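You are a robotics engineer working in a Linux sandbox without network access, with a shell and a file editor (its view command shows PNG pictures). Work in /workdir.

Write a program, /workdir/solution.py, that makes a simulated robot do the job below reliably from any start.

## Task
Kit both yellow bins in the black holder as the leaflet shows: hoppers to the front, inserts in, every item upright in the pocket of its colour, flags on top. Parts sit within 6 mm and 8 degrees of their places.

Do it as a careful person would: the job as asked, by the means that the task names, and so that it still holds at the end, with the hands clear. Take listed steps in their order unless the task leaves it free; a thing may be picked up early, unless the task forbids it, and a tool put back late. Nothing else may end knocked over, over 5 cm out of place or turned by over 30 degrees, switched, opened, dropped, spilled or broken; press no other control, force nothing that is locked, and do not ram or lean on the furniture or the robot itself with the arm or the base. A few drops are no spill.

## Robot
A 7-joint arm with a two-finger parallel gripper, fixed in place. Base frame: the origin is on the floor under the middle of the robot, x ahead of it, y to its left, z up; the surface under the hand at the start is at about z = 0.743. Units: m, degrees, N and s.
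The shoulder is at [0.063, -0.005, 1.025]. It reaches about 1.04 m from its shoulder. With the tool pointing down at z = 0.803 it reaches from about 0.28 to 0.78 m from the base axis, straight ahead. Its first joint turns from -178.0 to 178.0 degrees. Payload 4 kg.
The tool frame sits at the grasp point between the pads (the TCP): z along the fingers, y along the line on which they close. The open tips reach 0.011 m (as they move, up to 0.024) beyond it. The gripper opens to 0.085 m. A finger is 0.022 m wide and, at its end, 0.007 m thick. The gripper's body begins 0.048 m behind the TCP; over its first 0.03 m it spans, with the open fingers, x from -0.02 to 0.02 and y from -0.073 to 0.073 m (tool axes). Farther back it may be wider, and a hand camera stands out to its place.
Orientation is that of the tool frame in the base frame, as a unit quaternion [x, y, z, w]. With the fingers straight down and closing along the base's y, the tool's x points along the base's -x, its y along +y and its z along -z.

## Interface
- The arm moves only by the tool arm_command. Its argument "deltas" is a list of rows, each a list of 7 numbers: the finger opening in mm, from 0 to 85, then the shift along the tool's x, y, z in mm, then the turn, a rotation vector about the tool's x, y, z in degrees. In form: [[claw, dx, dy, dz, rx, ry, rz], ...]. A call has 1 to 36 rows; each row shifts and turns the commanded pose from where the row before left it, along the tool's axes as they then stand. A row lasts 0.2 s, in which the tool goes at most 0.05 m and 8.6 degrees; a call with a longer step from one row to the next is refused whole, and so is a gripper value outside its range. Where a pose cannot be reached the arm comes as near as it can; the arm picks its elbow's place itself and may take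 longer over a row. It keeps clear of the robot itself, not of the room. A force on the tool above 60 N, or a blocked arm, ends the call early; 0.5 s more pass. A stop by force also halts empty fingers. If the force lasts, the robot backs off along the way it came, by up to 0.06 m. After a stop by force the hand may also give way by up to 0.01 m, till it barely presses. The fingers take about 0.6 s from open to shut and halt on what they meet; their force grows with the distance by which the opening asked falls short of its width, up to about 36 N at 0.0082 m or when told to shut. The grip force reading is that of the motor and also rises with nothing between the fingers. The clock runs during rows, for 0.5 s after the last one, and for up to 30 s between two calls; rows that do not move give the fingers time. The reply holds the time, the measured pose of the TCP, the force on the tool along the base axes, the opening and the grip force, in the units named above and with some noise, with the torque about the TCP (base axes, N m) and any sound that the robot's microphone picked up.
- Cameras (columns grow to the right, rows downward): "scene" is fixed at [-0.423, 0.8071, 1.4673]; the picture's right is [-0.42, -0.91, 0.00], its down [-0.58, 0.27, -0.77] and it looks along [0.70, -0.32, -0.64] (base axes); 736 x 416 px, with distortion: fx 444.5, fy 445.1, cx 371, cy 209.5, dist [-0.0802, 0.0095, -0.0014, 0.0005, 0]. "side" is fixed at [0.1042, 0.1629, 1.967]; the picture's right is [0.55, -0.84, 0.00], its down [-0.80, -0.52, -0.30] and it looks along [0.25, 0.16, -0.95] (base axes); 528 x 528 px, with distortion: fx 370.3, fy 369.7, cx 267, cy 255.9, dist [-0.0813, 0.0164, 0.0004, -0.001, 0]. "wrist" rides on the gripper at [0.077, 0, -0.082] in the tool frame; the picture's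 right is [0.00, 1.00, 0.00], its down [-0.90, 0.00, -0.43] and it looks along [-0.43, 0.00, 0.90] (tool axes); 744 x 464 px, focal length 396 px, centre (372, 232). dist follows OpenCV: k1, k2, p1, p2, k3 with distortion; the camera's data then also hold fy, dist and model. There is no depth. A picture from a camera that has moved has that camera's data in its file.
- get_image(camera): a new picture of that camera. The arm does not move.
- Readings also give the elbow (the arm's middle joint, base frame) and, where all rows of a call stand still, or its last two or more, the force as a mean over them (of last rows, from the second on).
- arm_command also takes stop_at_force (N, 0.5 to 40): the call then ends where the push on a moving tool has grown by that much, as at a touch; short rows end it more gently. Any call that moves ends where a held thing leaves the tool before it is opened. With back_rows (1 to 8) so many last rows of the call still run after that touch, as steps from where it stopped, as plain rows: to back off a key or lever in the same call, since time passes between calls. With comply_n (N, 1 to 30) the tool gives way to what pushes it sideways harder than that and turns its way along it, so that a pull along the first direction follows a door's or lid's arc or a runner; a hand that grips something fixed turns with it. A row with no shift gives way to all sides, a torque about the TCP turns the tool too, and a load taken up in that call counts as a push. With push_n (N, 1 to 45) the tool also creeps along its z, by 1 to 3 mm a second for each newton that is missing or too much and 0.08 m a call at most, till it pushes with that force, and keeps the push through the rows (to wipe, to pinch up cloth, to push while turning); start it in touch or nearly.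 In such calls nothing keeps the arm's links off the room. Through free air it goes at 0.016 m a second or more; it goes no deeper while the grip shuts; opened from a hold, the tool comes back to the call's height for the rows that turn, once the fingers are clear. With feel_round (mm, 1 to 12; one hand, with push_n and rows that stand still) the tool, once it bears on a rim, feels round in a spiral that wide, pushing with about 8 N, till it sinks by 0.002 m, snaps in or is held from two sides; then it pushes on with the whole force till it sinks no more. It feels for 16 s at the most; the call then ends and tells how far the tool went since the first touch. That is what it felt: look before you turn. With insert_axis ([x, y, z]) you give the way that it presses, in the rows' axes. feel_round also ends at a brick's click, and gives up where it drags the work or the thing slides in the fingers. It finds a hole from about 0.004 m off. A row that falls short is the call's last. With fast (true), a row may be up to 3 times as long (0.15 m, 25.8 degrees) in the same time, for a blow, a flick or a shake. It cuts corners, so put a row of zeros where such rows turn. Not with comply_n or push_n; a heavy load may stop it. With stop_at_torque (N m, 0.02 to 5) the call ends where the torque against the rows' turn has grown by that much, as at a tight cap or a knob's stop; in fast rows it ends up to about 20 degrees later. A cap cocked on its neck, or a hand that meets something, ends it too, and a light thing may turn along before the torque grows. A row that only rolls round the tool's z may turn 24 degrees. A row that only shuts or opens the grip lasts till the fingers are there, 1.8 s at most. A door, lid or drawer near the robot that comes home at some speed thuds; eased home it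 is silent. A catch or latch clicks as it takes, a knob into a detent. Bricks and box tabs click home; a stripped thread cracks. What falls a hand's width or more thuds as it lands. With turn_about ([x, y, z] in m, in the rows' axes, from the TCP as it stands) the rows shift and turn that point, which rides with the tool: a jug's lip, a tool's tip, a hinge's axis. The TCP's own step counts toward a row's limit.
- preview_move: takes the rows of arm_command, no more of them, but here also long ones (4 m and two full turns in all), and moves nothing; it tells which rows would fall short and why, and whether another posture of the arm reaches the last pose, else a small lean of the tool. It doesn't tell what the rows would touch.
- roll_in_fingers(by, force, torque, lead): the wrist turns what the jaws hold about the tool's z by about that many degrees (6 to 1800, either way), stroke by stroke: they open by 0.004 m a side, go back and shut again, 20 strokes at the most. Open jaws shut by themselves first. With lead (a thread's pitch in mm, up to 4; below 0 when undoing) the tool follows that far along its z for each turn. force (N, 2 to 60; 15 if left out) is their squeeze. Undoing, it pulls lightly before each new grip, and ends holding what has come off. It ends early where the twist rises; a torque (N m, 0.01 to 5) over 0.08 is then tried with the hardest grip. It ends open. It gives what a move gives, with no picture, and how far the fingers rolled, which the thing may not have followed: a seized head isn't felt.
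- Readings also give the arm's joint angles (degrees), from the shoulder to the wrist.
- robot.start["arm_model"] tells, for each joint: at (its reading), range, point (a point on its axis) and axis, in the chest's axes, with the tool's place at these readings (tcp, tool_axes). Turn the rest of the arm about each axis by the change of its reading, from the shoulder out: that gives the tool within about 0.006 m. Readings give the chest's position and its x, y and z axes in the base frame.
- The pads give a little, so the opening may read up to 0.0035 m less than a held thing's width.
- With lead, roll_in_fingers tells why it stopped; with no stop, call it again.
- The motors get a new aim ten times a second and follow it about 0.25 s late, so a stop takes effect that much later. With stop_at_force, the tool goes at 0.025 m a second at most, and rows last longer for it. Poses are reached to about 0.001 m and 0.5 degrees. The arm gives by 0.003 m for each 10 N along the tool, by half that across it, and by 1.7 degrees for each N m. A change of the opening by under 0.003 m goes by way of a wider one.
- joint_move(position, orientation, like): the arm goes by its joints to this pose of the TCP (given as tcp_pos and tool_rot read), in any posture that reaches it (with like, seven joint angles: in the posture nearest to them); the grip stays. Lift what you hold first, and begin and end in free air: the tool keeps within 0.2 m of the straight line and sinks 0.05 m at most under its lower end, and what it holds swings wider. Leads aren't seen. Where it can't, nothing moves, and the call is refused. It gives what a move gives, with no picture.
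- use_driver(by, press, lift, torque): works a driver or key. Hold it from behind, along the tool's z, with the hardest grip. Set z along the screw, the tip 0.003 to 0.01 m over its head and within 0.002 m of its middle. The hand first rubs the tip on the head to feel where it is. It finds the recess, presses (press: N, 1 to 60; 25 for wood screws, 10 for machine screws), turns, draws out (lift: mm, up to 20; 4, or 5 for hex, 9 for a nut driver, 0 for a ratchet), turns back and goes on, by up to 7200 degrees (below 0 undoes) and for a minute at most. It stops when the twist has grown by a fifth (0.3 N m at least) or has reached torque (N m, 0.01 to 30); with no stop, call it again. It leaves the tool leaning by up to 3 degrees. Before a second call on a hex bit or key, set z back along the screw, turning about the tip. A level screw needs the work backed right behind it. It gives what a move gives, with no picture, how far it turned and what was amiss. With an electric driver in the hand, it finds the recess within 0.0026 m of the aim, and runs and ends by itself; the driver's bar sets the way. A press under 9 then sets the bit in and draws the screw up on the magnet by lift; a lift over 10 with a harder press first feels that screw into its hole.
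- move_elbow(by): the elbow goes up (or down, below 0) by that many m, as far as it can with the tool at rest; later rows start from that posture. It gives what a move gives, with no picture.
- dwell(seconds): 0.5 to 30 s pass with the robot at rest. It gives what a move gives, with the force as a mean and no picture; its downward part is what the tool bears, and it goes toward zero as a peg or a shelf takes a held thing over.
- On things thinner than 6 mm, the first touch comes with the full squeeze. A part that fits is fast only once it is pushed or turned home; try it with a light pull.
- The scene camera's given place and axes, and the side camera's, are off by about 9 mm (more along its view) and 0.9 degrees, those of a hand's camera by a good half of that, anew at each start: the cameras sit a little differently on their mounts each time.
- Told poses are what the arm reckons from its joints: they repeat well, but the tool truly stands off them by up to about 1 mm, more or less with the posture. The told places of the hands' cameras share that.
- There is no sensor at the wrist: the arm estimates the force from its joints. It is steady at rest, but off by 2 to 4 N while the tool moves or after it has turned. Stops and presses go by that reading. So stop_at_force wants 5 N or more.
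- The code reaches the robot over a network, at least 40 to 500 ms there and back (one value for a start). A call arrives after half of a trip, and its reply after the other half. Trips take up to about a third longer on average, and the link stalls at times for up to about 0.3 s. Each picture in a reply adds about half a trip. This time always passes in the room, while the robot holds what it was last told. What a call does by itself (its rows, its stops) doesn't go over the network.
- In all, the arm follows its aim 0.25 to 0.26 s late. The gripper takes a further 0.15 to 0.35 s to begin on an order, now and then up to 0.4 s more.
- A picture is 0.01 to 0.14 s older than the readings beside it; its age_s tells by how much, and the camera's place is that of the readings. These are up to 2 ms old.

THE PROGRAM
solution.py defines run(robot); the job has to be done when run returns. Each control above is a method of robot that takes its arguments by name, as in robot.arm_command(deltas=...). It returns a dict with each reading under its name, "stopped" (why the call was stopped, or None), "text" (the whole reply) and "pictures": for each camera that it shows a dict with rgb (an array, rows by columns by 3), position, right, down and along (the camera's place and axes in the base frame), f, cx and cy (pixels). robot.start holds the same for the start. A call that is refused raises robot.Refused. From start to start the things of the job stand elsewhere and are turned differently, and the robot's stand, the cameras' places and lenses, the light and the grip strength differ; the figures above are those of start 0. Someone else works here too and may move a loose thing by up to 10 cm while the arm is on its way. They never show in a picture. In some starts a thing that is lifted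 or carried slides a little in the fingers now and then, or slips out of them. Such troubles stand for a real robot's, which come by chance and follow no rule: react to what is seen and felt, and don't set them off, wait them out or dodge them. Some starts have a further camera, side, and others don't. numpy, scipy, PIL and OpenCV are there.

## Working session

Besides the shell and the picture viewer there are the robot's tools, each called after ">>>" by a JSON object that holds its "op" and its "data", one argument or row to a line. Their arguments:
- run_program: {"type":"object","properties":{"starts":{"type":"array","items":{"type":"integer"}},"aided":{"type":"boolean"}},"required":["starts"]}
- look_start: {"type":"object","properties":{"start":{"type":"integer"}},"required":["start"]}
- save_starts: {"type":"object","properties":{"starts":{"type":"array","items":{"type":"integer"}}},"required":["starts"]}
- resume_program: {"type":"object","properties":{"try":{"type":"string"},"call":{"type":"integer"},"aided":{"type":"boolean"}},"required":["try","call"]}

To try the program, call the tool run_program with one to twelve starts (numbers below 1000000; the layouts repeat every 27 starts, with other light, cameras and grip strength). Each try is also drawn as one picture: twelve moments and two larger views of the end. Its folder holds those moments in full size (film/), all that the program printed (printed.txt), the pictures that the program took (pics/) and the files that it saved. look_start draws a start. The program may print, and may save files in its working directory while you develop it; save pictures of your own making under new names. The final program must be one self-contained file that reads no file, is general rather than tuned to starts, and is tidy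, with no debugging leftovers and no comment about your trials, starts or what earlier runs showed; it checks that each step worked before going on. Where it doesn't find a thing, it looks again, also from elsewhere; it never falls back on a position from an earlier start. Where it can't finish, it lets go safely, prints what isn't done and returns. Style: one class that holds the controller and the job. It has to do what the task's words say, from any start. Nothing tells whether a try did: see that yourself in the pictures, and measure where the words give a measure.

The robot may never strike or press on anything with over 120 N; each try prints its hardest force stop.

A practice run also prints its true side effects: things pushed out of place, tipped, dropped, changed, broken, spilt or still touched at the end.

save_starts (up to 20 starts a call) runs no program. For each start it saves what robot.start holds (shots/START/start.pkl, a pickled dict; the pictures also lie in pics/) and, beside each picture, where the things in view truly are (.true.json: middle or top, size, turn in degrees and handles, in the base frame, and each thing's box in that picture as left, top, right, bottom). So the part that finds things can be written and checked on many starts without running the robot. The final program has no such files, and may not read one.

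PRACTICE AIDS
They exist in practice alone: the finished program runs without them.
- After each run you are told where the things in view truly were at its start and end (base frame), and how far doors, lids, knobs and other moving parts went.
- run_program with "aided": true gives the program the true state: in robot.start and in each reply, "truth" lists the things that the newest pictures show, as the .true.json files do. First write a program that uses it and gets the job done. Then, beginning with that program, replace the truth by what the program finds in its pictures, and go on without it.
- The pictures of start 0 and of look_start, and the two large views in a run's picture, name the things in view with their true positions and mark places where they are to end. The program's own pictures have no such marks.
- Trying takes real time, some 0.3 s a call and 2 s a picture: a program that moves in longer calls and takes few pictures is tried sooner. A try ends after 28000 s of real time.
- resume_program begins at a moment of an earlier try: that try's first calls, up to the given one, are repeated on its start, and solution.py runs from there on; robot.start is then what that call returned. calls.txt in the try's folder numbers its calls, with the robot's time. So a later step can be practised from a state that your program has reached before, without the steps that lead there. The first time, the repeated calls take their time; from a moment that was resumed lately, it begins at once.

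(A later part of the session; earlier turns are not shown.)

```bash
cd /workdir/dev; cat p2_motion.py; cat p3_vision.py
```

```text
class Kitter:
    """The controller and the job."""

    def __init__(self, robot):
        self.robot = robot
        self.held = self.grip = None
        self.read(robot.start)
        self.gap = OPEN
        self.arm = {key: np.array(value, float) for key, value in robot.start["arm_model"].items()}
        self.chest = shift(*np.multiply(robot.start["chest position"], 1000))
        self.shoulder = apply(self.chest, 1000 * np.r_[self.arm["point"][0, :2], self.arm["point"][1, 2]])
        self.mount = shift(*CAMERA_AT) @ turn(y=-CAMERA_TILT) @ turn(z=90)
        self.correction = {camera: np.eye(4) for camera in robot.start["pictures"]}
        self.grey = {}
        self.hands = {}
        self.table = 743.0

        self.holder, self.leaflet = model("holder", "black"), model("leaflet", "white")
        self.racks = {kind: model(kind + " rack", "wood") for kind in ("flag", "anchor")}
        self.spare = model("can", "green")
        self.bins, self.inserts, self.items, self.flags = [], [], [], []
        for bay, insert, flag, items in KITS:
            self.bins.append(self.part("bin", "yellow", self.holder, shift(bay, 3, BAY_FLOOR)))
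            self.inserts.append(self.part("insert", insert, self.bins[-1], shift(z=BIN_FLOOR)))
            self.flags.append(self.part("flag", flag, self.inserts[-1], shift(z=POST_TOP - FLAG_TAB)))
            self.items += [self.part(kind, colour, self.inserts[-1], shift(x, y, POCKET_FLOOR))
                           for kind, colour, x, y in items]
        self.parts = self.bins + self.inserts + self.items + self.flags
        self.things = [self.holder, self.leaflet, self.spare, *self.racks.values(), *self.parts]
        self.spots = []

    @staticmethod
    def part(kind, colour, parent, seat):
        """A thing of the kit, which belongs at `seat` in the frame of `parent`."""
        thing = model(kind, colour)
        thing.parent, thing.seat, thing.last = parent, seat, None
        return thing

    def known(self, *but):
        return [thing for thing in self.things if thing.pose is not None and not any(thing is b for b in but)]

    def hand(self, pose, gap):
        gap = round(gap * 5) / 5
        if gap not in self.hands:
            self.hands[gap] = model("hand", "black", hand_solids(gap))
        return posed(self.hands[gap], pose)

    def read(self, reply):
        self.reply = reply
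        self.tool = shift(*np.multiply(reply["tcp_pos"], 1000))
        self.tool[:3, :3] = Rotation.from_quat(reply["tool_rot"]).as_matrix()
        self.opening = 1000 * reply["finger_gap"]
        if self.held and self.opening < self.held.width - 2.5:
            self.held.pose = self.tool @ inv(self.grip)
            self.lose(self.held)
            self.held = None
            raise Trouble("slipped out of the fingers")

    # ---------------------------------------------------------------- reach and room

    def joints(self, pose):
        """The joint angles that reach a pose with the elbow up and clear of their limits, or None."""
        x, y, along = pose[:3, :3].T
        wrist = pose[:3, 3] - WRIST_TO_TCP * along - self.shoulder
        span = norm(wrist)
        if not 262 < span < 727:
            return None
        rise = np.arcsin(wrist[2] / span) + np.arccos((UPPER_ARM ** 2 + span ** 2 - FOREARM ** 2) / (2 * UPPER_ARM * span))
        out, elbow, up = turn(z=bearing(wrist))[:3, :3].T
        upper = np.cos(rise) * out + np.sin(rise) * up
        fore = (wrist - UPPER_ARM * upper) / FOREARM
        hinge = np.cross(fore, along)
        angles = np.array([
            bearing(wrist), 90 - np.degrees(rise), 0, np.degrees(np.arccos(upper @ fore)),
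            bearing((elbow @ hinge, np.cross(hinge, elbow) @ fore)), bearing((fore @ along, norm(hinge))),
            bearing((-hinge @ y, hinge @ x))])
        return angles if (np.abs(angles) < (130, 115, 1, 142, 140, 110, 160)).all() and angles[5] > 12 else None

    def forward(self, angles):
        """The tool's pose at these joint angles."""
        pose = shift(*1000 * self.arm["tcp"])
        pose[:3, :3] = self.arm["tool_axes"].T
        for point, axis, change in list(zip(1000 * self.arm["point"], self.arm["axis"], angles - self.arm["at"]))[::-1]:
            pose = shift(*point) @ turn(*axis * change) @ shift(*-point) @ pose
        return self.chest @ pose

    @staticmethod
    def distance(body, others, far=20.0):
        """The gap between a body and the nearest of some others, `far` at the most."""
        gap = far
        for other in others:
            if norm(middle(body) - middle(other)) > (norm(body.high - body.low) + norm(other.high - other.low)) / 2 + far:
                continue
            for a, b in ((body, other), (other, body)):
                points = apply(inv(b.pose) @ a.pose, a.wire)
                points = points[((points > b.low - far) & (points < b.high + far)).all(1)]
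                for part in b.solids if len(points) else ():
                    gap = min(gap, (points @ part.planes[:, :3].T + part.planes[:, 3]).max(1).min())
        return gap

    def load(self, tool):
        """The hand, and what it holds, with the tool at this pose."""
        bodies = [self.hand(tool, self.opening if self.held else self.gap)]
        return bodies + [posed(self.held, tool @ inv(self.grip))] if self.held else bodies

    def raised(self, tool, bodies=None):
        """The pose straight above `tool` at which the hand and its load pass over all that stands on the bench."""
        lowest = min(apply(body.pose, body.wire)[:, 2].min() for body in bodies or self.load(tool))
        return shift(z=max(0, self.table + PASSING_HEIGHT - lowest)) @ tool

    # ---------------------------------------------------------------- moving

    def move(self, goal, step=30.0, **options):
        """Takes the tool along a straight line. Tells whether it got there."""
        way = to_step(inv(self.tool) @ goal)
        count = int(max(norm(way[:3]) / step, norm(way[3:]) / 6)) + 1
        path = [to_pose(way * share) for share in np.linspace(0, 1, min(count, 35) + 1)]
        rows = [[self.gap, *to_step(inv(a) @ b).tolist()] for a, b in zip(path, path[1:] + path[-1:])]
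        self.read(self.robot.arm_command(deltas=rows, **options))
        return not self.reply["stopped"] and norm(self.tool[:3, 3] - goal[:3, 3]) < 5

    def fingers(self, gap):
        self.gap = float(min(gap, OPEN))
        self.read(self.robot.arm_command(deltas=[[self.gap, 0, 0, 0, 0, 0, 0]] * 3))

    def free_way(self, start, end):
        """Whether the tool keeps near the straight line, and clear, as the joints go from one posture to another."""
        tools = [self.forward(angles) for angles in np.linspace(start, end, int(np.abs(end - start).max() / 4) + 3)]
        path = np.array([tool[:3, 3] for tool in tools])
        if norm(path - np.linspace(path[0], path[-1], len(path)), axis=1).max() > 170:
            return False
        others = self.known(self.held)
        return path[:, 2].min() > min(path[[0, -1], 2]) - 40 and all(
            self.distance(body, others, 8) >= 8 for tool in tools[1:-1] for body in self.load(tool))

    def travel(self, goal):
        """Swings the arm through free air to a pose; if need be in legs, drawn in on the way."""
        end = self.joints(goal)
        for legs, drawn in [(1, 0), *product((2, 3, 5), (0, .3, .6, 1))] if end is not None else ():
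            stops = np.linspace(self.reply["joint angles"], end, legs + 1)
            stops[1:-1, 1:6] += drawn * (DRAWN_IN - stops[1:-1, 1:6])
            if not all(map(self.free_way, stops, stops[1:])):
                continue
            try:
                for angles, pose in zip(stops[1:], [*map(self.forward, stops[1:-1]), goal]):
                    self.read(self.robot.joint_move(position=(pose[:3, 3] / 1000).tolist(), like=angles.tolist(),
                                                    orientation=Rotation.from_matrix(pose[:3, :3]).as_quat().tolist()))
                    if self.reply["stopped"]:
                        raise Trouble("the arm was stopped on its way")
                return
            except self.robot.Refused:
                continue
        raise Trouble("the arm has no free way there")


    # ---------------------------------------------------------------- pictures

    def picture(self, camera="wrist"):
        """A new view: a picture, white-balanced and free of distortion, with its camera and the hand."""
        data = self.robot.get_image(camera=camera)["pictures"][camera]
        lens = np.array([[data["f"], 0, data["cx"]], [0, data.get("fy", data["f"]), data["cy"]], [0, 0, 1]])
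        rgb = np.asarray(data["rgb"], np.float32)
        if data.get("dist") is not None:
            rgb = cv2.undistort(rgb, lens, np.asarray(data["dist"], float))
        if camera not in self.grey:
            self.grey[camera] = self.bench_grey(rgb)
        told = shift(*np.multiply(data["position"], 1000))
        told[:3, :3] = Rotation.from_matrix(np.transpose([data["right"], data["down"], data["along"]])).as_matrix()
        hand = self.hand(told @ inv(self.mount) if camera == "wrist" else self.tool, self.opening)
        rgb = cv2.GaussianBlur(rgb / self.grey[camera], (0, 0), .6)
        return SimpleNamespace(camera=camera, told=told, lens=lens, rgb=rgb, hand=hand, maps={})

    @staticmethod
    def bench_grey(rgb):
        """The colour of the bench: the commonest of the nearly neutral tones that aren't dark."""
        pixels = cv2.blur(rgb, (5, 5))[::4, ::4].reshape(-1, 3)
        bright = pixels.max(1)
        pixels = pixels[(bright > .45 * np.percentile(bright, 85)) & (np.ptp(pixels, axis=1) < .24 * bright)]
        if len(pixels) < 50:
            return np.full(3, 140, np.float32)
        level = np.log(pixels.mean(1))
        steps = np.linspace(level.min(), level.max(), 40)
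        counts = np.abs(level[:, None] - steps) < .13
        return np.median(pixels[counts[:, counts.sum(0).argmax()]], axis=0)

    @staticmethod
    def likeness(view, colour):
        """For each pixel, from 0 to 1, how much it looks like this colour."""
        if colour not in view.maps:
            hue, saturation, value = cv2.split(cv2.cvtColor(view.rgb, cv2.COLOR_RGB2HSV))
            if colour == "black":
                like = ramp(value, .9, .5) * ramp(saturation * value, .2, .1)
            elif colour == "pale black":
                like = ramp(value, 1.25, 1) * ramp(saturation, .32, .18)
            elif colour == "white":
                like = ramp(value, .4, .65) * ramp(saturation, .32, .18)
            elif colour == "bright":
                like = ramp(value, 1.05, 1.25) * ramp(saturation, .32, .18)
            elif colour == "steel":
                like = .7 + .3 * ramp(saturation, .5, .25)
            else:
                centre, tolerance, low, high = COLOURS[colour.split()[-1]]
                if colour.startswith("pale"):
                    centre, tolerance, low = centre - 4, tolerance + 14, .16
                like = (ramp(np.abs(wrap(hue - centre)), 1.3 * tolerance, .7 * tolerance) * ramp(value, .08, .2)
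                        * ramp(saturation, .5 * low, low) * ramp(saturation, high + .12, high))
            view.maps[colour] = like.astype(np.float32)
        return view.maps[colour]

    def eye(self, view):
        return view.told @ self.correction[view.camera]

    @staticmethod
    def pixels(view, points):
        """Where points, given in the camera's frame, show in the picture."""
        scaled = points @ view.lens.T
        return scaled[:, :2] / np.maximum(scaled[:, 2:], 1)

    @staticmethod
    def cast(starts, rays, things):
        """For each ray the depth, the thing's number (or -1) and the colour of what it meets first."""
        depth, owner, colour = np.full(len(rays), np.inf), np.full(len(rays), -1), np.full(len(rays), "", "U12")
        for number, thing in enumerate(things):
            origin = np.broadcast_to(apply(inv(thing.pose), starts), rays.shape)
            way = rays @ thing.pose[:3, :3]
            unit = way / norm(way, axis=1, keepdims=True)
            for part in thing.solids:
                to_centre = part.centre - origin
                near = np.flatnonzero((to_centre ** 2).sum(1) - (to_centre * unit).sum(1) ** 2 < part.radius ** 2)
                if not len(near):
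                    continue
                slope = way[near] @ part.planes[:, :3].T + 1e-12
                cross = -(origin[near] @ part.planes[:, :3].T + part.planes[:, 3]) / slope
                enter = np.where(slope < 0, cross, -np.inf).max(1)
                hit = (enter > 0) & (enter < np.where(slope > 0, cross, np.inf).min(1)) & (enter < depth[near])
                depth[near[hit]], owner[near[hit]], colour[near[hit]] = enter[hit], number, part.colour
        return depth, owner, colour

    def outline(self, thing, view):
        """Points on those outlines of a thing that should show, their normals in the picture and colours."""
        eye = self.eye(view)
        to_eye = inv(eye) @ thing.pose
        points, normals, colours = [np.zeros((0, 3))], [np.zeros((0, 2))], []
        for part in thing.solids[:2] if thing.kind == "hand" else thing.solids:
            seen = apply(to_eye, part.points)
            if seen[:, 2].min() < 20:
                continue
            corners = self.pixels(view, seen)
            ring = cv2.convexHull(corners.astype(np.float32), returnPoints=False)[:, 0]
            sides = corners[np.roll(ring, -1)] - corners[ring]
            lengths = norm(sides, axis=1) + 1e-9
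            stops = np.arange(1, lengths.sum(), max(3.5, lengths.sum() / 130))
            side = np.searchsorted(lengths.cumsum(), stops)
            rest = ((lengths.cumsum()[side] - stops) / lengths[side])[:, None]
            points.append(rest * part.points[ring[side]] + (1 - rest) * part.points[np.roll(ring, -1)[side]])
            normals.append(sides[side, ::-1] * (1, -1) / lengths[side, None])
            colours += [part.colour] * len(side)
        points, normals, colours = np.vstack(points), np.vstack(normals), np.array(colours, "U12")
        seen = apply(to_eye, points)
        at = self.pixels(view, seen)
        shown = ((at > 5) & (at < np.array(view.rgb.shape[1::-1]) - 6)).all(1)
        points, normals, colours, seen, at = (values[shown] for values in (points, normals, colours, seen, at))
        beside = np.vstack([at + step * normals for step in (-1, 1.2, 4)])
        rays = np.c_[beside, np.ones(len(beside))] @ (eye[:3, :3] @ inv(view.lens)).T
        scene = [thing] + self.known(thing) + ([] if thing.kind == "hand" else [view.hand])
        depth, owner, colour = (values.reshape(3, -1) for values in self.cast(eye[:3, 3], rays, scene))
        shown = (owner[0] == 0) & (colour[0] == colours)
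        shown &= ((colour[1:] != colours) & (depth[1:] > .97 * seen[:, 2])).all(0)
        return points[shown], normals[shown], colours[shown], at[shown]

    def edges(self, thing, view, reach):
        """Seeks the thing's outline in the picture, up to `reach` pixels from where it should be."""
        points, normals, colours, at = self.outline(thing, view)
        match = SimpleNamespace(points=points, normals=normals, view=view, target=np.zeros(0), miss=np.zeros(0),
                                weight=np.zeros(0))
        if not len(points):
            return match
        steps = np.arange(-reach - 3, reach + 3.1, .5)
        grid = (at[:, None] + steps[:, None] * normals[:, None]).astype(np.float32)
        tones = cv2.remap(view.rgb, grid, None, cv2.INTER_CUBIC, borderMode=cv2.BORDER_REPLICATE)
        like = np.zeros(tones.shape[:2], np.float32)
        for colour in set(colours):
            own = colours == colour
            for shade, share in ((colour, 1), ("pale " + colour, .55))[:1 + (colour in COLOURS)]:
                found = cv2.remap(self.likeness(view, shade), grid[own], None, cv2.INTER_LINEAR,
                                  borderMode=cv2.BORDER_REPLICATE)
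                like[own] = np.maximum(like[own], share * found)
        slope = norm(tones[:, 6:-4] - tones[:, 4:-6], axis=2)
        before, contrast, after = slope[:, :-2], slope[:, 1:-1], slope[:, 2:]
        inside, outside = (like[:, :-12] + like[:, 3:-9]) / 2, (like[:, 12:] + like[:, 9:-3]) / 2
        if thing is self.held:
            inside = .5 + inside / 2
        neutral = np.isin(colours, ("white", "steel", "inner yellow"))[:, None]
        weight = inside * (1 - np.where(neutral, .3, .8) * outside) * ramp(contrast, .02, .07)
        weight *= (contrast >= before) & (contrast > after)
        score = weight * np.sqrt(contrast) * np.exp(-.7 * (steps[6:-6] / reach) ** 2)
        best = np.arange(len(at)), score.argmax(1)
        peak = (after[best] - before[best]) / np.maximum(2 * contrast[best] - after[best] - before[best], 1e-6)
        match.miss = steps[6:-6][best[1]] + np.clip(peak, -1, 1) / 4
        match.target = (at * normals).sum(1) + match.miss
        match.weight = weight[best]
        return match

    def agreement(self, thing, views):
        """The share of the thing's outline that the pictures bear out, and the count of its points."""
        good = []
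        for view in views:
            slack = np.clip(view.lens[0, 0] / norm(middle(thing) - view.told[:3, 3]), 1.5, 2.5)
            match = self.edges(thing, view, 3)
            good += list((match.weight > .25) & (np.abs(match.miss) < slack))
        return sum(good) / (len(good) + 5), len(good)

    def misfit(self, match, pose, correction=np.eye(4)):
        seen = apply(inv(self.eye(match.view) @ correction) @ pose, match.points)
        return (self.pixels(match.view, seen) * match.normals).sum(1) - match.target

    @staticmethod
    def solve(errors, weights, start, spread, scale):
        """Robust least squares on `errors(x)`, with x held near zero by its expected `spread`."""
        x = np.array(start, float)
        base = errors(x)
        slopes = np.transpose([(errors(x + step) - base) / .01 for step in .01 * np.eye(len(x))])
        prior = 1 / np.square(spread)
        for _ in range(6):
            error = base + slopes @ (x - start)
            weighted = slopes.T * weights / (1 + (error / scale) ** 2) ** 2 / scale ** 2
            x -= np.linalg.solve(weighted @ slopes + np.diag(prior), weighted @ error + prior * x)
        return x

    def fit(self, thing, views, spread=(FREE, FREE, FIXED, FIXED, FIXED, FREE), pivot=None, reaches=(10, 6, 3, 2)):
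        """Moves a thing's model, in the axes of `pivot`, onto its outlines. Returns the agreement."""
        pivot = shift(*middle(thing)) if pivot is None else pivot
        relative = inv(pivot) @ thing.pose
        step, spread = np.zeros(7), np.r_[np.minimum(spread, 20), .7]
        for reach in reaches:
            matches = [self.edges(thing, view, reach) for view in views]

            def errors(x):
                pose, halo = pivot @ to_pose(x[:6]) @ relative, x[6]
                return np.concatenate([self.misfit(match, pose) for match in matches]) + halo

            step = self.solve(errors, np.concatenate([match.weight for match in matches]) / 4, step, spread, .6 * reach)
            thing.pose = pivot @ to_pose(step[:6]) @ relative
        return self.agreement(thing, views)[0]

    def calibrate(self, things, views, reaches):
        """Fits the wrist camera's mount, the bench's height and the places of things on it, all together."""
        def moved(thing, x, number):
            dx, dy, yaw = x[7 + 3 * number:10 + 3 * number]
            return thing.pose @ shift(dx, dy, x[6]) @ turn(z=yaw)

        for reach in reaches:
            matches = [(n, self.edges(thing, view, reach)) for n, thing in enumerate(things) for view in views]
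            fingers = [self.edges(view.hand, view, 2 * reach) for view in views if reach < 8]

            def errors(x):
                poses, mount = [moved(thing, x, n) for n, thing in enumerate(things)], to_pose(x[:6])
                return np.concatenate([self.misfit(match, poses[n], mount) for n, match in matches]
                                      + [self.misfit(match, match.view.hand.pose, mount) / 2 for match in fingers])

            weights = np.concatenate([match.weight for _, match in matches] + [match.weight for match in fingers])
            spread = np.r_[5, 5, 5, .5, .5, .5, 3, np.full(3 * len(things), 20)]
            step = self.solve(errors, weights / 4, np.zeros(len(spread)), spread, .6 * reach)
            self.correction["wrist"] = self.correction["wrist"] @ to_pose(step[:6])
            self.table += step[6]
            for number, thing in enumerate(things):
                thing.pose = moved(thing, step, number)

    def calibrate_fixed(self, view):
        """Fits a fixed camera's mount to the things whose places are known."""
        for reach in (12, 8, 5, 3, 2, 2):
            matches = [(thing.pose, self.edges(thing, view, reach)) for thing in self.known(self.leaflet)]
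            step = self.solve(
                lambda x: np.concatenate([self.misfit(match, pose, to_pose(x)) for pose, match in matches]),
                np.concatenate([match.weight for _, match in matches]), np.zeros(6), (10, 10, 15, 1, 1, 1), .6 * reach)
            self.correction[view.camera] = self.correction[view.camera] @ to_pose(step)

    # ---------------------------------------------------------------- finding things

    def probes(self, thing, rest):
        """Points with colours and weights that tell a resting thing from above: on it, and just beside it."""
        wire = apply(rest, thing.wire)
        low, high = wire.min(0) - 13, wire.max(0) + 13
        pitch = max(1.5, (high - low)[:2].max() / 110)
        grid = np.array(list(product(np.arange(low[0], high[0], pitch), np.arange(low[1], high[1], pitch), [high[2]])))
        body = SimpleNamespace(pose=rest, solids=thing.solids)
        depth, owner, colours = self.cast(grid, np.tile([0., 0, -1], (len(grid), 1)), [body])
        on = owner == 0
        top, colours = grid[on] - np.outer(depth[on], (0, 0, 1)), np.where(colours == "white", "bright", colours)[on]
        distance, nearest = cKDTree(top[:, :2]).query(grid[:, :2])
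        random = np.random.default_rng(0)
        beside = random.choice(np.flatnonzero((distance > 5) & (distance < 12)), 30)
        probes = [(np.r_[grid[i, :2], top[nearest[i], 2]], colours[nearest[i]], -.7 / 30) for i in beside]
        painted = np.ones(len(top), bool)
        for ring in thing.solids[2:] if thing.kind == "insert" else ():
            walls = ring.planes[np.abs(ring.planes[:, 2]) < .5]
            painted &= (apply(inv(rest), top) @ walls[:, :3].T + walls[:, 3]).max(1) > -4
        present = sorted(set(colours))
        for colour in present:
            chosen = random.choice(np.flatnonzero(painted & (colours == colour)), 10 + 40 // len(present))
            probes += [(top[i], colour, 1 / len(chosen) / len(present)) for i in chosen]
        if thing.kind in ("can", "cartridge", "bottle", "carton") and thing.colour != "white":
            probes += [(top[i] * (.7, .7, 0) + (0, 0, share * wire[:, 2].max()), thing.colour, 1 / 24)
                       for share in (.1, .35, .6) for i in random.choice(len(top), 8)]
        return probes

    def plan_view(self, views, colour, plane, size):
        """The mean likeness to a colour over a grid, whose cell (u, v) lies at `plane` @ (u, v, 0, 1)."""
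        total, count = np.zeros(size[::-1], np.float32), np.zeros(size[::-1], np.float32)
        for view in views:
            to_eye = inv(self.eye(view))
            if "free" not in view.maps:
                free = np.ones(view.rgb.shape[:2], np.float32)
                for part in view.hand.solids[:8]:
                    corners = self.pixels(view, apply(to_eye @ view.hand.pose, part.points))
                    cv2.fillConvexPoly(free, cv2.convexHull(corners.astype(np.int32)), 0)
                view.maps["free"] = cv2.erode(free, np.ones((9, 9)))
            warp = view.lens @ (to_eye @ plane)[:3, [0, 1, 3]]
            free, like = (cv2.warpPerspective(image, warp, size, flags=cv2.INTER_LINEAR | cv2.WARP_INVERSE_MAP)
                          for image in (view.maps["free"], self.likeness(view, colour)))
            total += free * like
            count += free
        return total / np.maximum(count, min(len(views), 1.5))

    def candidates(self, thing, views, centre, extent, rest, count):
        """The likeliest places for a thing that rests like `rest`, within `extent` of the frame `centre`."""
        cell = 3
        probes = self.probes(thing, rest)
        radius = max(norm(point[:2]) for point, _, _ in probes)
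        border = int(radius / cell) + 2
        width, height = (int(2 * half / cell) for half in extent)
        corner = centre @ shift(-extent[0], -extent[1])
        maps = {}
        for point, colour, _ in probes:
            level = round(point[2] / 5)
            if (colour, level) not in maps:
                plane = corner @ shift(-border * cell, -border * cell, 5 * level) @ np.diag([cell, cell, 1, 1])
                maps[colour, level] = self.plan_view(views, colour, plane, (width + 2 * border, height + 2 * border))
        upright = lean(rest) < 1
        period = 180 if upright and thing.kind in ("carton", "flag", "flag rack", "anchor rack", "holder") else 360
        yaws = [0] if upright and thing.kind in RADIUS else np.arange(0, period, np.clip(400 // radius, 3, 10))
        best, best_yaw = np.full((height, width), -1, np.float32), np.zeros((height, width))
        for yaw in yaws:
            score = np.zeros_like(best)
            cells = (apply(turn(z=yaw), [point for point, _, _ in probes])[:, :2] / cell).round().astype(int) + border
            for (u, v), (point, colour, weight) in zip(cells, probes):
                cv2.scaleAdd(maps[colour, round(point[2] / 5)][v:v + height, u:u + width], weight, score, score)
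            best_yaw[score > best] = yaw
            np.maximum(best, score, out=best)
        for other in self.known(thing, self.racks.get(thing.kind)) if thing.kind != "holder" else ():
            footprint = apply(inv(corner) @ other.pose, other.wire)[:, :2] / cell
            cv2.fillConvexPoly(best, cv2.convexHull(footprint.astype(np.int32)), -1)
        peaks = np.argwhere((best == maximum_filter(best, 9)) & (best > max(.1, .55 * best.max())))
        peaks = sorted(peaks, key=lambda peak: -best[tuple(peak)])[:count]
        return [corner @ shift(u * cell, v * cell) @ turn(z=best_yaw[v, u]) for v, u in peaks]

    def find(self, thing, views, centre, extent, rests=(np.eye(4),), least=.45):
        """Searches the views for a thing and sets its pose, or None. Returns the agreement."""
        best, best_pose = 0, None
        twins = {"bin": [shift(y=-23) @ turn(z=180)], "carton": [turn(z=90)]}.get(thing.kind, [])
        for rest in rests:
            for pose in self.candidates(thing, views, centre, extent, rest, 3 if twins else 5):
                for twin in [np.eye(4)] + twins if best < .72 else ():
                    thing.pose = pose @ twin @ rest
                    score = self.fit(thing, views, reaches=(16, 12, 8, 5, 3, 2) if thing.high[0] > 55 else (9, 6, 4, 3, 2))
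                    if score > best:
                        best, best_pose = score, thing.pose
        thing.pose = best_pose if best > least else None
        return best
```

```bash
cd /workdir/dev; cat p4_job.py
```

```text
    # ---------------------------------------------------------------- looking around

    def look(self, point, yaw, tilt=25, distance=500):
        """Aims the wrist camera at a point, as nearly as asked. Returns the view in a list, or an empty one."""
        for more, aside in sorted(product((0, 10, 20, 30), range(-90, 91, 15)), key=lambda d: d[0] + .4 * abs(d[1])):
            turned = downward(yaw + aside, tilt + more)
            tool = self.raised(shift(*point - apply(turned @ self.mount, (0, 0, distance))) @ turned)
            if self.joints(tool) is not None and self.distance(self.hand(tool, self.gap), self.known()) > 15:
                self.travel(tool)
                return [self.picture()]
        return []

    def find_holder(self):
        for azimuth in sorted((45, 0, -45, 90), key=lambda angle: abs(angle - bearing(self.tool[:2, 3]))):
            centre = turn(z=azimuth) @ shift(520, 0, self.table)
            views = self.look(centre[:3, 3], azimuth)
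            self.find(self.holder, views, centre, (300, 330), least=.35)
            if self.holder.pose is not None:
                if self.holder.pose[:2, 1] @ self.holder.pose[:2, 3] < 0:
                    self.holder.pose = self.holder.pose @ shift(y=-8) @ turn(z=180)
                return views
        raise Trouble("the holder isn't to be seen")

    def sweep(self, stations):
        """Views of the bench from some stations (x, y, yaw, tilt) in the holder's frame."""
        heading = bearing(self.holder.pose[:2, 1])
        return [view for x, y, yaw, tilt in stations
                for view in self.look(apply(self.holder.pose, (x, y, 0)), heading + yaw, tilt)]

    def find_all(self, things, views):
        """Searches the whole bench for those of the things that aren't known yet."""
        centre = self.holder.pose @ shift(y=110)
        for thing in things:
            rack = self.racks.get(thing.kind)
            if thing.pose is not None or rack and rack.pose is None:
                continue
            if rack:
                self.find(thing, views, rack.pose, (60, 15), [shift(z=RACK_FLOOR)], least=.3)
            elif thing.kind == "bin":
                self.find(thing, views, centre @ shift(450 * np.sign(thing.seat[0, 3])), (330, 350))
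            else:
                self.find(thing, views, centre @ shift(y=200 * (thing is self.leaflet)), (750, 350))

    def survey(self):
        """Finds everything on the bench, and with it how the wrist camera sits on its mount."""
        views = self.find_holder() + self.sweep(STATIONS[0])
        self.calibrate([self.holder], views, (24, 16, 10, 5))
        self.find_all(self.inserts, views)
        self.calibrate(self.known(), views, (5, 3, 2))
        order = self.bins + self.things
        self.find_all(order, views)
        for stations in STATIONS[1:]:
            if len(self.known(self.spare)) < len(self.things) - 1:
                more = self.sweep(stations)
                self.find_all(order, more)
                views += more
                self.find_all(order, views)
        self.calibrate(self.known(self.leaflet), views, (3, 2, 2))

    def search(self, thing):
        """Looks for a thing that isn't where it was: first around that place, then all over the bench."""
        self.fingers(OPEN)
        if thing.last is not None:
            centre, yaw = shift(*thing.last[:2], self.table), bearing(thing.last)
            views = [view for aside in (-60, 0, 60) for view in self.look(centre[:3, 3], yaw + aside, 10, 420)]
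            if thing.kind in self.racks:
                self.find(self.racks[thing.kind], views, centre, (200, 200))
                self.find_all([thing], views)
            else:
                self.find(thing, views, centre, (200, 200))
        for stations in STATIONS:
            if thing.pose is None:
                self.find_all([thing], self.sweep(stations))
        if thing.pose is None:
            raise Trouble("not to be seen")

    def lose(self, thing):
        thing.last, thing.pose = middle(thing), None

    # ---------------------------------------------------------------- planning

    @staticmethod
    def holds(thing, tilt):
        """The ways to hold a thing with the tool tilted so: the tool's pose in its frame, and the width."""
        length, places = HOLDS[thing.kind]
        rise = length * np.cos(np.radians(tilt)) + 9 * np.sin(np.radians(abs(tilt)))
        return [(shift(x, y, tips + rise) @ downward(yaw + side, tilt) @ shift(z=length - finger_reach(width)), width)
                for x, y, tips, yaw, width in places for side in (0, 180)]

    def access(self, thing, pose, grip, gap):
        """The tool's way up from a thing at `pose`, first straight, then back if need be, and its merit; or None."""
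        body, tool = posed(thing, pose), pose @ grip
        low = self.joints(tool)
        if low is None or tool[2, 2] > -.3:
            return None
        hand, others = self.hand(tool, gap), self.known(thing)
        if self.distance(hand, [body], 2) < 2 or apply(tool, hand.wire)[:, 2].min() < self.table + 1.5:
            return None
        room = self.distance(hand, others, 10)
        clear = shift(z=LIFT) @ tool
        inward = turn(z=bearing(self.shoulder - apply(tool, (0, 0, -WRIST_TO_TCP))))[:3, 0]
        for back in (0, 20, 40, 60, 80) if room >= 1 else ():
            above = shift(*back * inward) @ self.raised(tool, [body])
            high = self.joints(above)
            if high is None or self.joints(clear) is None or np.abs(low - high).max() > 60:
                continue
            for at in np.linspace(clear, above, 6 if back else 3):
                bodies = [posed(hand, at)] + [posed(thing, at @ inv(grip))] * (back > 0)
                room = min(self.distance(one, others, room) for one in bodies)
            merit = room - .02 * np.abs(low[[4, 6]]).sum() - .1 * norm(grip[:2, 3]) - .05 * back
            return SimpleNamespace(pose=pose, clear=clear, above=above, merit=merit) if room >= 1 else None
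        return None

    def plan(self, thing, goals, tilts):
        """The best way to take a thing from where it is to one of the goals, or None."""
        spins = range(0, 360, 15 if thing.kind in RADIUS else 180 if thing.kind in ("carton", "flag") else 360)
        starts = [thing.pose @ turn(z=spin) for spin in spins]
        plans = []
        for tilt in tilts:
            if plans and abs(tilt) > abs(plans[0].tilt) + 20:
                break
            for grip, width in self.holds(thing, tilt):
                start = best_of(self.access(thing, pose, grip, width + 18) for pose in starts)
                goal = start and best_of(self.access(thing, pose, grip, width + 7) for pose in goals)
                if goal:
                    plans.append(SimpleNamespace(tilt=tilt, grip=grip, width=width, start=start, goal=goal,
                                                 merit=start.merit + goal.merit - .3 * abs(tilt) + .05 * tilt))
        return best_of(plans)

    def stages(self, thing):
        """Poses on cleared spots of the bench, where a thing can be set down to be taken anew."""
        spots = sorted(self.spots, key=lambda spot: abs(norm((spot - self.shoulder)[:2]) - 560))
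        poses = [shift(*spot[:2], self.table) @ turn(z=yaw) for spot in spots for yaw in range(0, 360, 30)]
        return [pose for pose in poses if self.distance(posed(thing, pose), self.known(thing)) > 15][:24]

    # ---------------------------------------------------------------- handling

    def seated(self, thing):
        if thing.pose is None or thing.parent.pose is None:
            return False
        off = inv(thing.parent.pose @ thing.seat) @ thing.pose
        twist = {"bin": 1, "insert": 1, "carton": 2, "flag": 2}.get(thing.kind, 0) * bearing(off[:2, 0])
        return norm(off[:3, 3]) < 4.5 and lean(off) < 6 and abs(wrap(twist)) < 10

    def pick(self, thing, plan):
        """Comes down on a thing, looking at it on the way, grips it and lifts it."""
        self.fingers(plan.width + 18)
        self.travel(plan.start.above)
        thing.pose = plan.start.pose
        for height in (LIFT, 0):
            if self.fit(thing, [self.picture()]) < .35 or norm((thing.pose - plan.start.pose)[:3, 3]) > 7:
                self.lose(thing)
                raise Trouble("not where it was")
            if not self.move(shift(z=height) @ thing.pose @ plan.grip, **({} if height else {"stop_at_force": 8})):
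                self.lose(thing)
                raise Trouble("the hand met something on the way down")
        self.fingers(max(0, plan.width - (10 if thing.kind in ("bin", "insert") else 7)))
        if abs(self.opening - plan.width) > 3.5:
            self.fingers(plan.width + 18)
            self.lose(thing)
            raise Trouble("not gripped as meant")
        self.held, self.grip, thing.width = thing, self.gripped(thing, plan), self.opening
        if not (self.move(shift(z=LIFT) @ self.tool, 12) and self.move(plan.start.above)):
            raise Trouble("not lifted")

    def gripped(self, thing, plan):
        """The tool's pose in the frame of a thing that the jaws have centred and squared, and that sags in them."""
        step = to_step(inv(plan.grip) @ inv(thing.pose) @ self.tool) * (1, 0, 1, 0, 1, 0)
        across = plan.grip[:3, 1]
        sag = SAG * (plan.grip[:3, 3] @ across) * np.cross((0, 0, 1), across)
        pads = plan.grip @ shift(z=0)
        return shift(*pads[:3, 3]) @ turn(*sag) @ shift(*-pads[:3, 3]) @ plan.grip @ to_pose(step)

    def aim(self, thing, plan):
        """Sees where the held thing's seat is. Returns the tool's pose in the thing's frame, as it looks now."""
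        view = self.picture()
        thing.pose = view.hand.pose @ inv(self.grip)
        spread = (2, .3, 1, 1, 2, 1) if thing.kind == "bin" else (2, .3, 3, .5, 3, .5)
        self.fit(thing, [view], spread, view.hand.pose @ shift(z=5), (12, 8, 5, 3, 2))
        if plan.final:
            self.fit(thing.parent, [view], (1, 1, FIXED, FIXED, FIXED, .5), reaches=(6, 4, 2))
        return inv(thing.pose) @ view.hand.pose

    def lower(self, thing, plan, step):
        """Aims and lowers the held thing, trying `step` to each side where it bears too early. Tells if it is down."""
        self.grip = self.aim(thing, plan)
        self.move(shift(z=LIFT) @ self.goal(thing, plan) @ self.grip, stop_at_force=10)
        if norm((inv(self.aim(thing, plan)) - inv(self.grip))[:3, 3]) > 4 + step:
            return False
        tool = self.goal(thing, plan) @ self.grip
        height = LIFT - 12
        for x, y in ((0, 0), (step, 0), (-step, 0), (0, step), (0, -step)):
            aside = apply(turn(z=bearing(tool[:2, 0])), (x, y, 0))[:2]
            self.move(shift(*aside, height) @ tool, stop_at_force=10)
            self.move(shift(*aside, -2) @ tool, 5, stop_at_force=14)
            height = self.tool[2, 3] - tool[2, 3]
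            if height < 5:
                return True
            height += 6
        return False

    @staticmethod
    def goal(thing, plan):
        return thing.parent.pose @ thing.seat if plan.final else plan.goal.pose

    def put(self, thing, plan):
        """Carries the held thing over its goal, sets it down, lets it go and looks at it."""
        self.travel(plan.goal.above)
        for step in (2.5, 4):
            if self.lower(thing, plan, step):
                break
            self.move(plan.goal.above)
        else:
            raise Trouble("it doesn't go in")
        thing.pose, self.held = self.goal(thing, plan), None
        self.fingers(plan.width + 7)
        self.move(shift(z=LIFT) @ self.tool, 15)
        self.move(plan.goal.above)
        if self.fit(thing, [self.picture()], reaches=(6, 4, 2)) < .3:
            raise Trouble("not seen in its place")

    def deliver(self, thing):
        """Brings a thing to its seat, by way of a free spot if it has to be taken anew."""
        for _ in range(4):
            try:
                if thing.pose is None:
                    self.search(thing)
                if self.seated(thing):
                    return
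                direct = self.plan(thing, [thing.parent.pose @ thing.seat], (0, 10, -10, 20, -20, 30, -30, 45))
                plan = direct or self.plan(thing, self.stages(thing), (0, 15, -15, 30, 45, 60))
                if not plan:
                    print(f"{thing.name}: no way to take it")
                    return
                plan.final = bool(direct)
                self.pick(thing, plan)
                if thing.kind in ("bin", "insert"):
                    self.spots.append(plan.start.pose[:3, 3])
                self.put(thing, plan)
            except (Trouble, self.robot.Refused) as trouble:
                print(f"{thing.name}: {trouble}")
                if self.held:
                    raise
                self.move(self.raised(self.tool))

    def work(self):
        self.survey()
        for thing in self.parts:
            self.deliver(thing)
        print("Not done:", [thing.name for thing in self.parts if not self.seated(thing)])


def run(robot):
    Kitter(robot).work()
```

```bash
cd /workdir/dev; cat tail_log.py; cat lg.sh; cat common.py; cat devlib.py; cat mont.py; ls /workdir /workdir/dev; ls /workdir/* -d
```

```text
import pickle,time,sys,traceback
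class Spy:
    def __init__(s,robot): s.r=robot;s.start=robot.start;s.Refused=robot.Refused;s.truth=robot.start.get('truth');s.n=0;s.pics=0
    def __getattr__(s,name):
        def f(**kw):
            s.n+=1;o=getattr(s.r,name)(**kw)
            if name=='get_image': s.truth=o.get('truth');s.pics+=1
            return o
        return f
class Dev(Kitter):
    def __init__(s,robot):
        s.f=open('log.txt','w');s.quiet=0;s.t0=time.time();super().__init__(robot)
    def log(s,*a): print(f"#{s.robot.n} t{s.reply['time']}",*a,file=s.f,flush=True)
    def err(s,t): return str(true_err(s,t,s.robot.truth) or '').replace(',','')
    def dump(s,name): pickle.dump(dict(poses=[t.pose for t in s.things],correction=s.correction,table=s.table,grey=s.grey,spots=s.spots),open(name+'.pkl','wb'))
    def picture(s,camera='wrist'):
        v=super().picture(camera);v.n=s.robot.n;pickle.dump(dict(poses=[t.pose for t in s.things],correction=s.correction,table=s.table,grey=s.grey,spots=s.spots,opening=s.opening,tool=s.tool,truth=s.robot.truth,grip=s.grip,held=s.held and [t is s.held for t in s.things].index(True),call=s.robot.n,pic=s.robot.pics,camera=camera),open('states.pkl','ab'));return v
    def find(s,t,*a,**k):
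        s.quiet+=1;r=super().find(t,*a,**k);s.quiet-=1;s.log('find',t.name,round(r,2),s.err(t));return r
    def fit(s,t,views,*a,**k):
        p=t.pose;r=super().fit(t,views,*a,**k)
        if not s.quiet:
            s.log('fit',sys._getframe(1).f_code.co_name,t.name,round(r,2),'moved',str(to_step(inv(p)@t.pose).round(1).tolist()).replace(',',''),'err',s.err(t))
            cv2.imwrite(f'v{views[0].n:03d}.jpg',draw(s,views[0],[t]+([s.held] if s.held else [])))
        return r
    def move(s,goal,*a,**k):
        r=super().move(goal,*a,**k);s.log('move',sys._getframe(1).f_code.co_name,r,(s.reply['stopped'] or '').replace('the force on the tool changed by as much as was asked','force').split('; the commanded')[0],str(np.r_[(s.tool-goal)[:3,3],to_step(inv(goal)@s.tool)[3:]].round(1).tolist()).replace(',',''),'F',s.reply['wrist_force'],round(s.opening,1));return r
    def fingers(s,g): super().fingers(g);s.log('fingers',g,round(s.opening,1),s.reply['grasp_force'],s.reply['stopped'] or '')
    def read(s,r):
        h=s.held
        try: super().read(r)
        except Trouble:
            s.picture();s.log('SLIP',h.name,r['stopped'],'tool',s.tool[:3,3].round(),[(t['name'],t['centre'],t['tilt']) for t in s.robot.truth or [] if t['tilt']>3]);raise
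        for l in r['text'].splitlines():
            if any(w in l.lower() for w in('sound','heard','thud','click')): s.log('SOUND',l)
    def pick(s,t,plan):
        s.log('PICK',t.name,'tilt',plan.tilt,'at',plan.grip[:2,3].round(),'w',plan.width,'final',plan.final,'merit',round(plan.start.merit),round(plan.goal.merit),'real',round(time.time()-s.t0));return super().pick(t,plan)
    def survey(s):
        super().survey();s.log('SURVEY',to_step(s.correction['wrist']).round(2),round(s.table,1),'missing',[t.name for t in s.things if t.pose is None],'real',round(time.time()-s.t0));s.dump('survey')
def run(robot):
    k=Dev(Spy(robot))
    import builtins
    def pr(*a,**kw):
        builtins.print(*a,**kw)
        if not kw: k.log('SAY',*a)
    globals()['print']=pr
    try: k.work()
    except Exception as e: k.log(traceback.format_exc());print('CRASH',repr(e))
    finally: k.dump('end');k.log('END real',round(time.time()-k.t0))
#!/bin/bash
# lg.sh run regex
grep -E "$2" /workdir/runs/$1/log.txt | sed -E 's/ t[0-9.]+//; s/-0\.0/0/g; s/([ [])0\.0\b/\10/g; s/stopped in row//; s/ merit.*//' | cut -c1-${3:-150}
import sys,pickle,time,os
exec(''.join(open(f).read() for f in('p1_head.py','p2_motion.py','p3_vision.py','p4_job.py','devlib.py') if os.path.exists(f)))
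from mont import mont
np.set_printoptions(suppress=True,linewidth=200)
class Fake:
    def __init__(s,n): s.start=pickle.load(open(f'../shots/{n}/start.pkl','rb'))
    def get_image(s,camera): return {'pictures':{camera:s.next}}
def set_truth(k,tr):
    for t,d in zip(ORDER(k),tr):
        t.pose=shift(d['centre'][0]*1000,d['centre'][1]*1000,d['foot_top_z'][0]*1000)@turn(z=d['yaw'])
        if t.kind=='bin': t.pose=t.pose@turn(z=180)@shift(y=11.5)
    k.flags[1].pose=k.flags[0].pose@shift(-80);k.racks['flag'].pose=k.flags[0].pose@shift(-40,0,-6);k.racks['anchor'].pose=k.items[6].pose@turn(z=1)@shift(30,0,-6)
def load(n):
    r=Fake(n);k=Kitter(r);V=[]
    if n==9:
        D=pickle.load(open('../runs/005_start9/views.pkl','rb'));x=np.load('../runs/005_start9/he.npy');k.correction['wrist']=to_pose(np.r_[x[:3]*1000,np.degrees(x[3:6])])
        for d in D: d['pic']=d
    else: D=pickle.load(open(f'../runs/006_start{n}/views.pkl','rb'))
    k.grey['wrist']=k.bench_grey(np.vstack([d['pic']['rgb'] for d in D[:9]]).astype(np.float32))
    for d in D: r.next=d['pic'];V.append(k.picture())
    return r,k,V,D[0]['truth']

import glob,json
def states(run):
    f=open(f'../runs/{run}/states.pkl','rb');S=[]
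    while True:
        try: S.append(pickle.load(f))
        except EOFError: break
    F=sorted(x for x in glob.glob(f'../runs/{run}/pics/*.png') if not os.path.basename(x).startswith('000_'));F.sort(key=lambda x:int(os.path.basename(x).split('_')[0]))
    for s,x in zip(S,F): s['file']=x
    return S
def restore(k,s):
    for t,p in zip(k.things,s['poses']): t.pose=p
    k.correction=dict(s['correction']);k.table=s['table'];k.grey=dict(s['grey']);k.spots=list(s['spots'])
    if 'tool' in s: k.tool=s['tool'];k.opening=k.gap=s['opening'];k.grip=s['grip'];k.held=s['held'] and k.things[s['held']]
def view_of(k,s):
    d=json.load(open(s['file'][:-3]+'json'));d['rgb']=cv2.imread(s['file'])[:,:,::-1];k.robot.next=d;k.opening=s['opening'];k.tool=s['tool'];return k.picture(s['camera'])
def at(run,call):
    k=Kitter(Fake(0));s=[s for s in states(run) if s['call']==call][0];restore(k,s);return k,view_of(k,s),s
ORDER=lambda k:[k.inserts[0],k.bins[0],k.items[3],k.items[2],k.items[0],k.items[1],k.items[4],k.items[5],k.flags[0],k.inserts[1],k.bins[1],k.items[10],k.items[11],k.items[6],k.items[7],k.items[8]]
def true_err(k,thing,truth):
    if not truth or thing.pose is None: return None
    names={'bin':'kit bin','insert':'pocket insert','anchor':'floor anchor','red flag':'kit flag','blue can':'chain spray can','red cartridge':'grease cartridge','purple bottle':'threadlocker bottle','teal bottle':'oil bottle','green carton':'sensor carton','black carton':'fuse carton','brown carton':'safety pin carton','pink carton':'shim carton','white cartridge':'resin cartridge'}
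    n=names.get(thing.kind) or names.get(thing.name);c=apply(thing.pose,(thing.low+thing.high)/2)
    ts=[t for t in truth if t['name']==n]
    if not ts: return None
    t=min(ts,key=lambda t:norm(np.array(t['centre'])*1000-c))
    dy=bearing(thing.pose[:2,0])-t['yaw']+(180 if thing.kind=='bin' else 0);dy=0 if thing.kind in RADIUS else wrap(dy) if thing.kind in('bin','insert') else wrap(2*dy)/2
    return np.r_[c-np.array(t['centre'])*1000,dy,lean(thing.pose),t['tilt']].round(1).tolist()
def draw(k,view,things,s=1):
    im=np.clip(view.rgb*140,0,255).astype(np.uint8)[:,:,::-1];im=cv2.resize(im,None,fx=s,fy=s,interpolation=cv2.INTER_CUBIC)
    for t in things:
        if t.pose is None: continue
        m=k.edges(t,view,3)
        for p,w,d in zip(k.pixels(view,apply(inv(k.eye(view))@t.pose,m.points)),m.weight,m.miss):
            cv2.circle(im,tuple(((p+.5)*s*16-8).astype(int).tolist()),12,(0,255,0) if w>.3 and abs(d)<1.5 else (255,0,255),-1,cv2.LINE_AA,4)
    return im
import sys,cv2,numpy as np
def mont(files,out,cols=2,scale=1.,rot=False,label=True):
    ims=[]
    for f in files:
        im=cv2.imread(f) if isinstance(f,str) else f
        if rot: im=im[::-1,::-1].copy()
        if scale!=1: im=cv2.resize(im,None,fx=scale,fy=scale,interpolation=cv2.INTER_CUBIC if scale>1 else cv2.INTER_AREA)
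        if label and isinstance(f,str): cv2.putText(im,'/'.join(f.split('/')[-3::2]),(4,14),0,.45,(0,255,255),1)
        ims.append(im)
    h=max(i.shape[0] for i in ims);w=max(i.shape[1] for i in ims);rows=-(-len(ims)//cols)
    M=np.zeros((rows*h,cols*w,3),np.uint8)
    for k,i in enumerate(ims): M[k//cols*h:k//cols*h+i.shape[0],k%cols*w:k%cols*w+i.shape[1]]=i
    cv2.imwrite(out,M)
if __name__=='__main__':
    mont(sys.argv[4:],'/workdir/dev/m.png',int(sys.argv[1]),float(sys.argv[2]),sys.argv[3]=='r')
/workdir:
__pycache__
dev
pics
runs
shots
solution.py
start0

/workdir/dev:
ba.py
base.py
build.sh
common.py
cstat.py
devlib.py
dims.py
geo.py
inh.py
lg.sh
m.png
m1.png
meas.py
mont.py
offline.py
p1_head.py
p2_motion.py
p3_vision.py
p4_job.py
prof.py
rect.py
t1.py
t2.py
t3.py
t4.py
t5.py
t6.py
tab.py
tail_bin.py
tail_data.py
tail_log.py
vw.py
z_scene.png
z_side.png
/workdir/__pycache__
/workdir/dev
/workdir/pics
/workdir/runs
/workdir/shots
/workdir/solution.py
/workdir/start0
```

```bash
cd /workdir/dev; ls ../runs; awk '/PICK red flag/,0' ../runs/013_start0/log.txt | cut -c1-170 | head -60
```

```text
002_start1
004_start0
005_start9
006_start10
006_start11
006_start18
006_start2
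006_start6
006_start8
007_start9
008_start9
009_start9
010_start9
011_start9
012_start0
012_start11
012_start9
013_start0
013_start1
013_start11
013_start2
013_start3
013_start4
#398 t893.3 PICK red flag tilt 0 at [-0.  0.] w 44 final True merit 8 9 real 646
#399 t895.9 fingers 62 62.4 0.1 
#401 t899.8 fit pick red flag 0.81 moved [-0.0 0.5 -0.0 -0.0 -0.0 0.5] err [-0.7 -0.3 0.6 0.2 0.0 0.0]
#402 t902.1 move pick True  [-0.2 -0.8 -0.4 -0.1 -0.0 0.4] F [0.3, 0.2, 0.3] 62.4
#403 t902.1 fit pick red flag 0.78 moved [0.8 0.7 0.0 0.0 -0.0 -0.2] err [0.4 -0.3 0.6 -0.0 0.0 0.0]
#404 t905.5 move pick True  [-0.7 0.2 0.6 -0.1 -0.0 -0.3] F [0.6, -0.5, -0.4] 62.4
#405 t907.8 fingers 37 44.0 21.6 
#406 t909.8 move pick True  [0.0 0.5 -0.9 0.0 0.0 -0.0] F [1.5, 0.7, -0.4] 44.0
#407 t911.5 move pick True  [0.6 -0.5 0.3 0.2 -0.3 -0.1] F [-0.5, -1.1, -0.7] 44.0
#409 t914.8 fit aim red flag 0.87 moved [0.0 2.6 0.3 2.5 -0.0 -0.1] err [0.4 1.5 1.0 -0.2 2.5 0.0]
#409 t914.8 fit aim white insert 0.85 moved [-0.2 -0.5 0.0 0.0 -0.0 -0.0] err [-0.8 -0.1 0.7 0.0 0.0 0.0]
#410 t916.7 move lower True  [-0.7 -0.2 -0.2 0.2 0.1 -0.2] F [-0.4, 0.0, 1.5] 44.0
#411 t916.7 fit aim red flag 0.88 moved [-0.0 0.9 0.3 1.2 0.0 -0.0] err [1.1 1.5 1.3 0.2 1.3 2.0]
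#411 t916.7 fit aim white insert 0.83 moved [-0.0 0.2 0.0 0.0 -0.0 0.0] err [-0.7 0.1 0.7 0.0 0.0 0.0]
#412 t918.9 move lower True  [0.5 -0.7 -0.2 0.2 0.1 -0.2] F [-0.2, -2.1, 1.1] 44.0
#413 t921.1 move lower False stopped in row 7: force [0.9 1.7 20.5 -0.1 -0.1 -0.2] F [-0.7, 1.1, -1.5] 44.0
#414 t922.3 move lower True  [-0.2 -1.5 1.4 -0.2 -0.1 0.3] F [-0.6, -0.2, -0.3] 44.0
#415 t924.2 move lower False stopped in row 5: force [-0.2 -0.6 19.2 -0.1 0.4 -0.2] F [-0.1, -1.5, 0.7] 44.0
#416 t925.4 move lower True  [-0.8 -0.3 -0.6 0.0 -0.7 -0.2] F [0.1, 1.1, 0.3] 44.0
#417 t927.3 move lower False stopped in row 5: force [2.0 2.7 17.7 0.2 0.6 0.5] F [0.1, 0.4, -0.8] 44.0
#418 t928.5 move lower True  [-0.3 0.2 -0.1 -0.2 0.1 -0.0] F [0.3, -0.6, 1.1] 44.0
#419 t930.5 move lower True  [-0.4 -1.2 1.0 -0.1 -0.2 -0.0] F [-2.9, -1.5, 2.1] 44.0
#420 t932.2 fingers 51 51.2 0.1 
#421 t934.0 move put True  [-0.2 -0.2 1.3 -0.0 0.0 -0.0] F [-0.6, 0.2, -2.7] 51.2
#422 t935.2 move put True  [0.2 -0.2 -0.6 0.4 0.0 0.1] F [-1.2, -0.3, -0.3] 51.2
#423 t935.2 fit put red flag 0.24 moved [-0.0 -0.7 -0.0 0.0 0.0 -0.4] err [32.8 30.6 75.2 0.6 0.0 0.0]
#423 t935.2 SAY red flag: not seen in its place
#424 t936.9 move deliver True  [-0.3 -0.1 -0.2 0.0 -0.0 -0.0] F [-0.8, 0.5, 0.1] 51.2
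#424 t936.9 PICK green flag tilt 10 at [-2.  0.] w 6 final True merit 6 4 real 678
#425 t939.0 fingers 24 24.0 0.0 
#427 t943.8 fit pick green flag 0.8 moved [0.5 -0.4 -0.0 -0.0 -0.0 1.9] err 
#428 t946.0 move pick True  [-0.1 -0.6 0.1 0.1 0.1 0.4] F [0.2, 0.1, 0.7] 24.0
#429 t946.0 fit pick green flag 0.93 moved [0.5 -0.5 0.0 0.0 -0.0 -1.2] err 
#430 t949.5 move pick True  [0.3 0.3 -0.1 0.1 0.1 -0.3] F [-1.3, 0.5, 0.8] 24.0
#431 t951.3 fingers 0 6.0 34.1 
#432 t953.2 move pick True  [0.1 -0.5 -0.6 -0.0 -0.0 0.1] F [-1.2, -1.6, -1.1] 6.0
#433 t955.0 move pick True  [-1.3 0.2 0.6 -0.0 0.2 -0.0] F [-1.5, -0.2, -1.3] 6.0
#435 t963.9 fit aim green flag 0.91 moved [-0.1 -0.1 0.2 -0.1 -0.0 -0.1] err 
#435 t963.9 fit aim blue insert 0.93 moved [0.3 -0.1 -0.0 -0.0 -0.0 -0.1] err [-0.9 -0.4 0.7 0.4 0.0 0.0]
#436 t965.8 move lower True  [-0.3 -0.5 0.5 -0.4 -0.1 -0.1] F [1.7, 0.7, -1.2] 6.0
#437 t965.8 fit aim green flag 0.89 moved [-0.0 0.2 -0.0 0.1 -0.0 0.1] err 
#437 t965.8 fit aim blue insert 0.89 moved [0.1 0.1 -0.0 -0.0 -0.0 -0.0] err [-0.8 -0.4 0.7 0.4 0.0 0.0]
#438 t968.0 move lower True  [0.0 0.6 -0.3 0.3 0.3 0.1] F [0.0, -0.1, 0.4] 6.0
#439 t970.8 move lower False stopped in row 9: force [0.2 -0.7 6.7 0.2 0.1 0.1] F [1.1, -0.6, 1.7] 6.0
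#440 t972.4 fingers 13 12.8 0.0 
#441 t974.1 move put True  [0.5 0.2 0.1 0.0 -0.0 -0.0] F [0.6, 0.0, -0.3] 12.8
#442 t975.3 move put True  [0.2 -0.2 -0.4 -0.2 0.0 -0.0] F [0.7, 0.0, 1.3] 12.8
#443 t975.3 fit put green flag 0.87 moved [-1.4 -0.5 0.0 -0.0 -0.0 0.3] err 
#443 t975.3 SAY Not done: []
#443 t975.3 END real 708
```

```bash
cd /workdir/dev; cat ../runs/013_start4/log.txt | cut -c1-200 | head -30; cut -c1-330 ../runs/013_start4/calls.txt | head -20; ls ../runs/013_start4
```

```text
#14 t3.9 Traceback (most recent call last):
  File "solution.py", line 1026, in run
    try: k.work()
         ~~~~~~^^
  File "solution.py", line 953, in work
    self.survey()
    ~~~~~~~~~~~^^
  File "solution.py", line 1018, in survey
    super().survey();s.log('SURVEY',to_step(s.correction['wrist']).round(2),round(s.table,1),'missing',[t.name for t in s.things if t.pose is None],'real',round(time.time()-s.t0));s.dump('survey')
    ~~~~~~~~~~~~~~^^
  File "solution.py", line 752, in survey
    views = self.find_holder() + self.sweep(STATIONS[0])
            ~~~~~~~~~~~~~~~~^^
  File "solution.py", line 722, in find_holder
    views = self.look(centre[:3, 3], azimuth)
  File "solution.py", line 715, in look
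    self.travel(tool)
    ~~~~~~~~~~~^^^^^^
  File "solution.py", line 389, in travel
    raise Trouble("the arm has no free way there")
RuntimeError: the arm has no free way there

#14 t3.9 SAY CRASH RuntimeError('the arm has no free way there')
#14 t3.9 END real 3
1 3.9 s joint_move
calls.txt
end.pkl
film
film.png
log.txt
pics
printed.txt
solution.py
```

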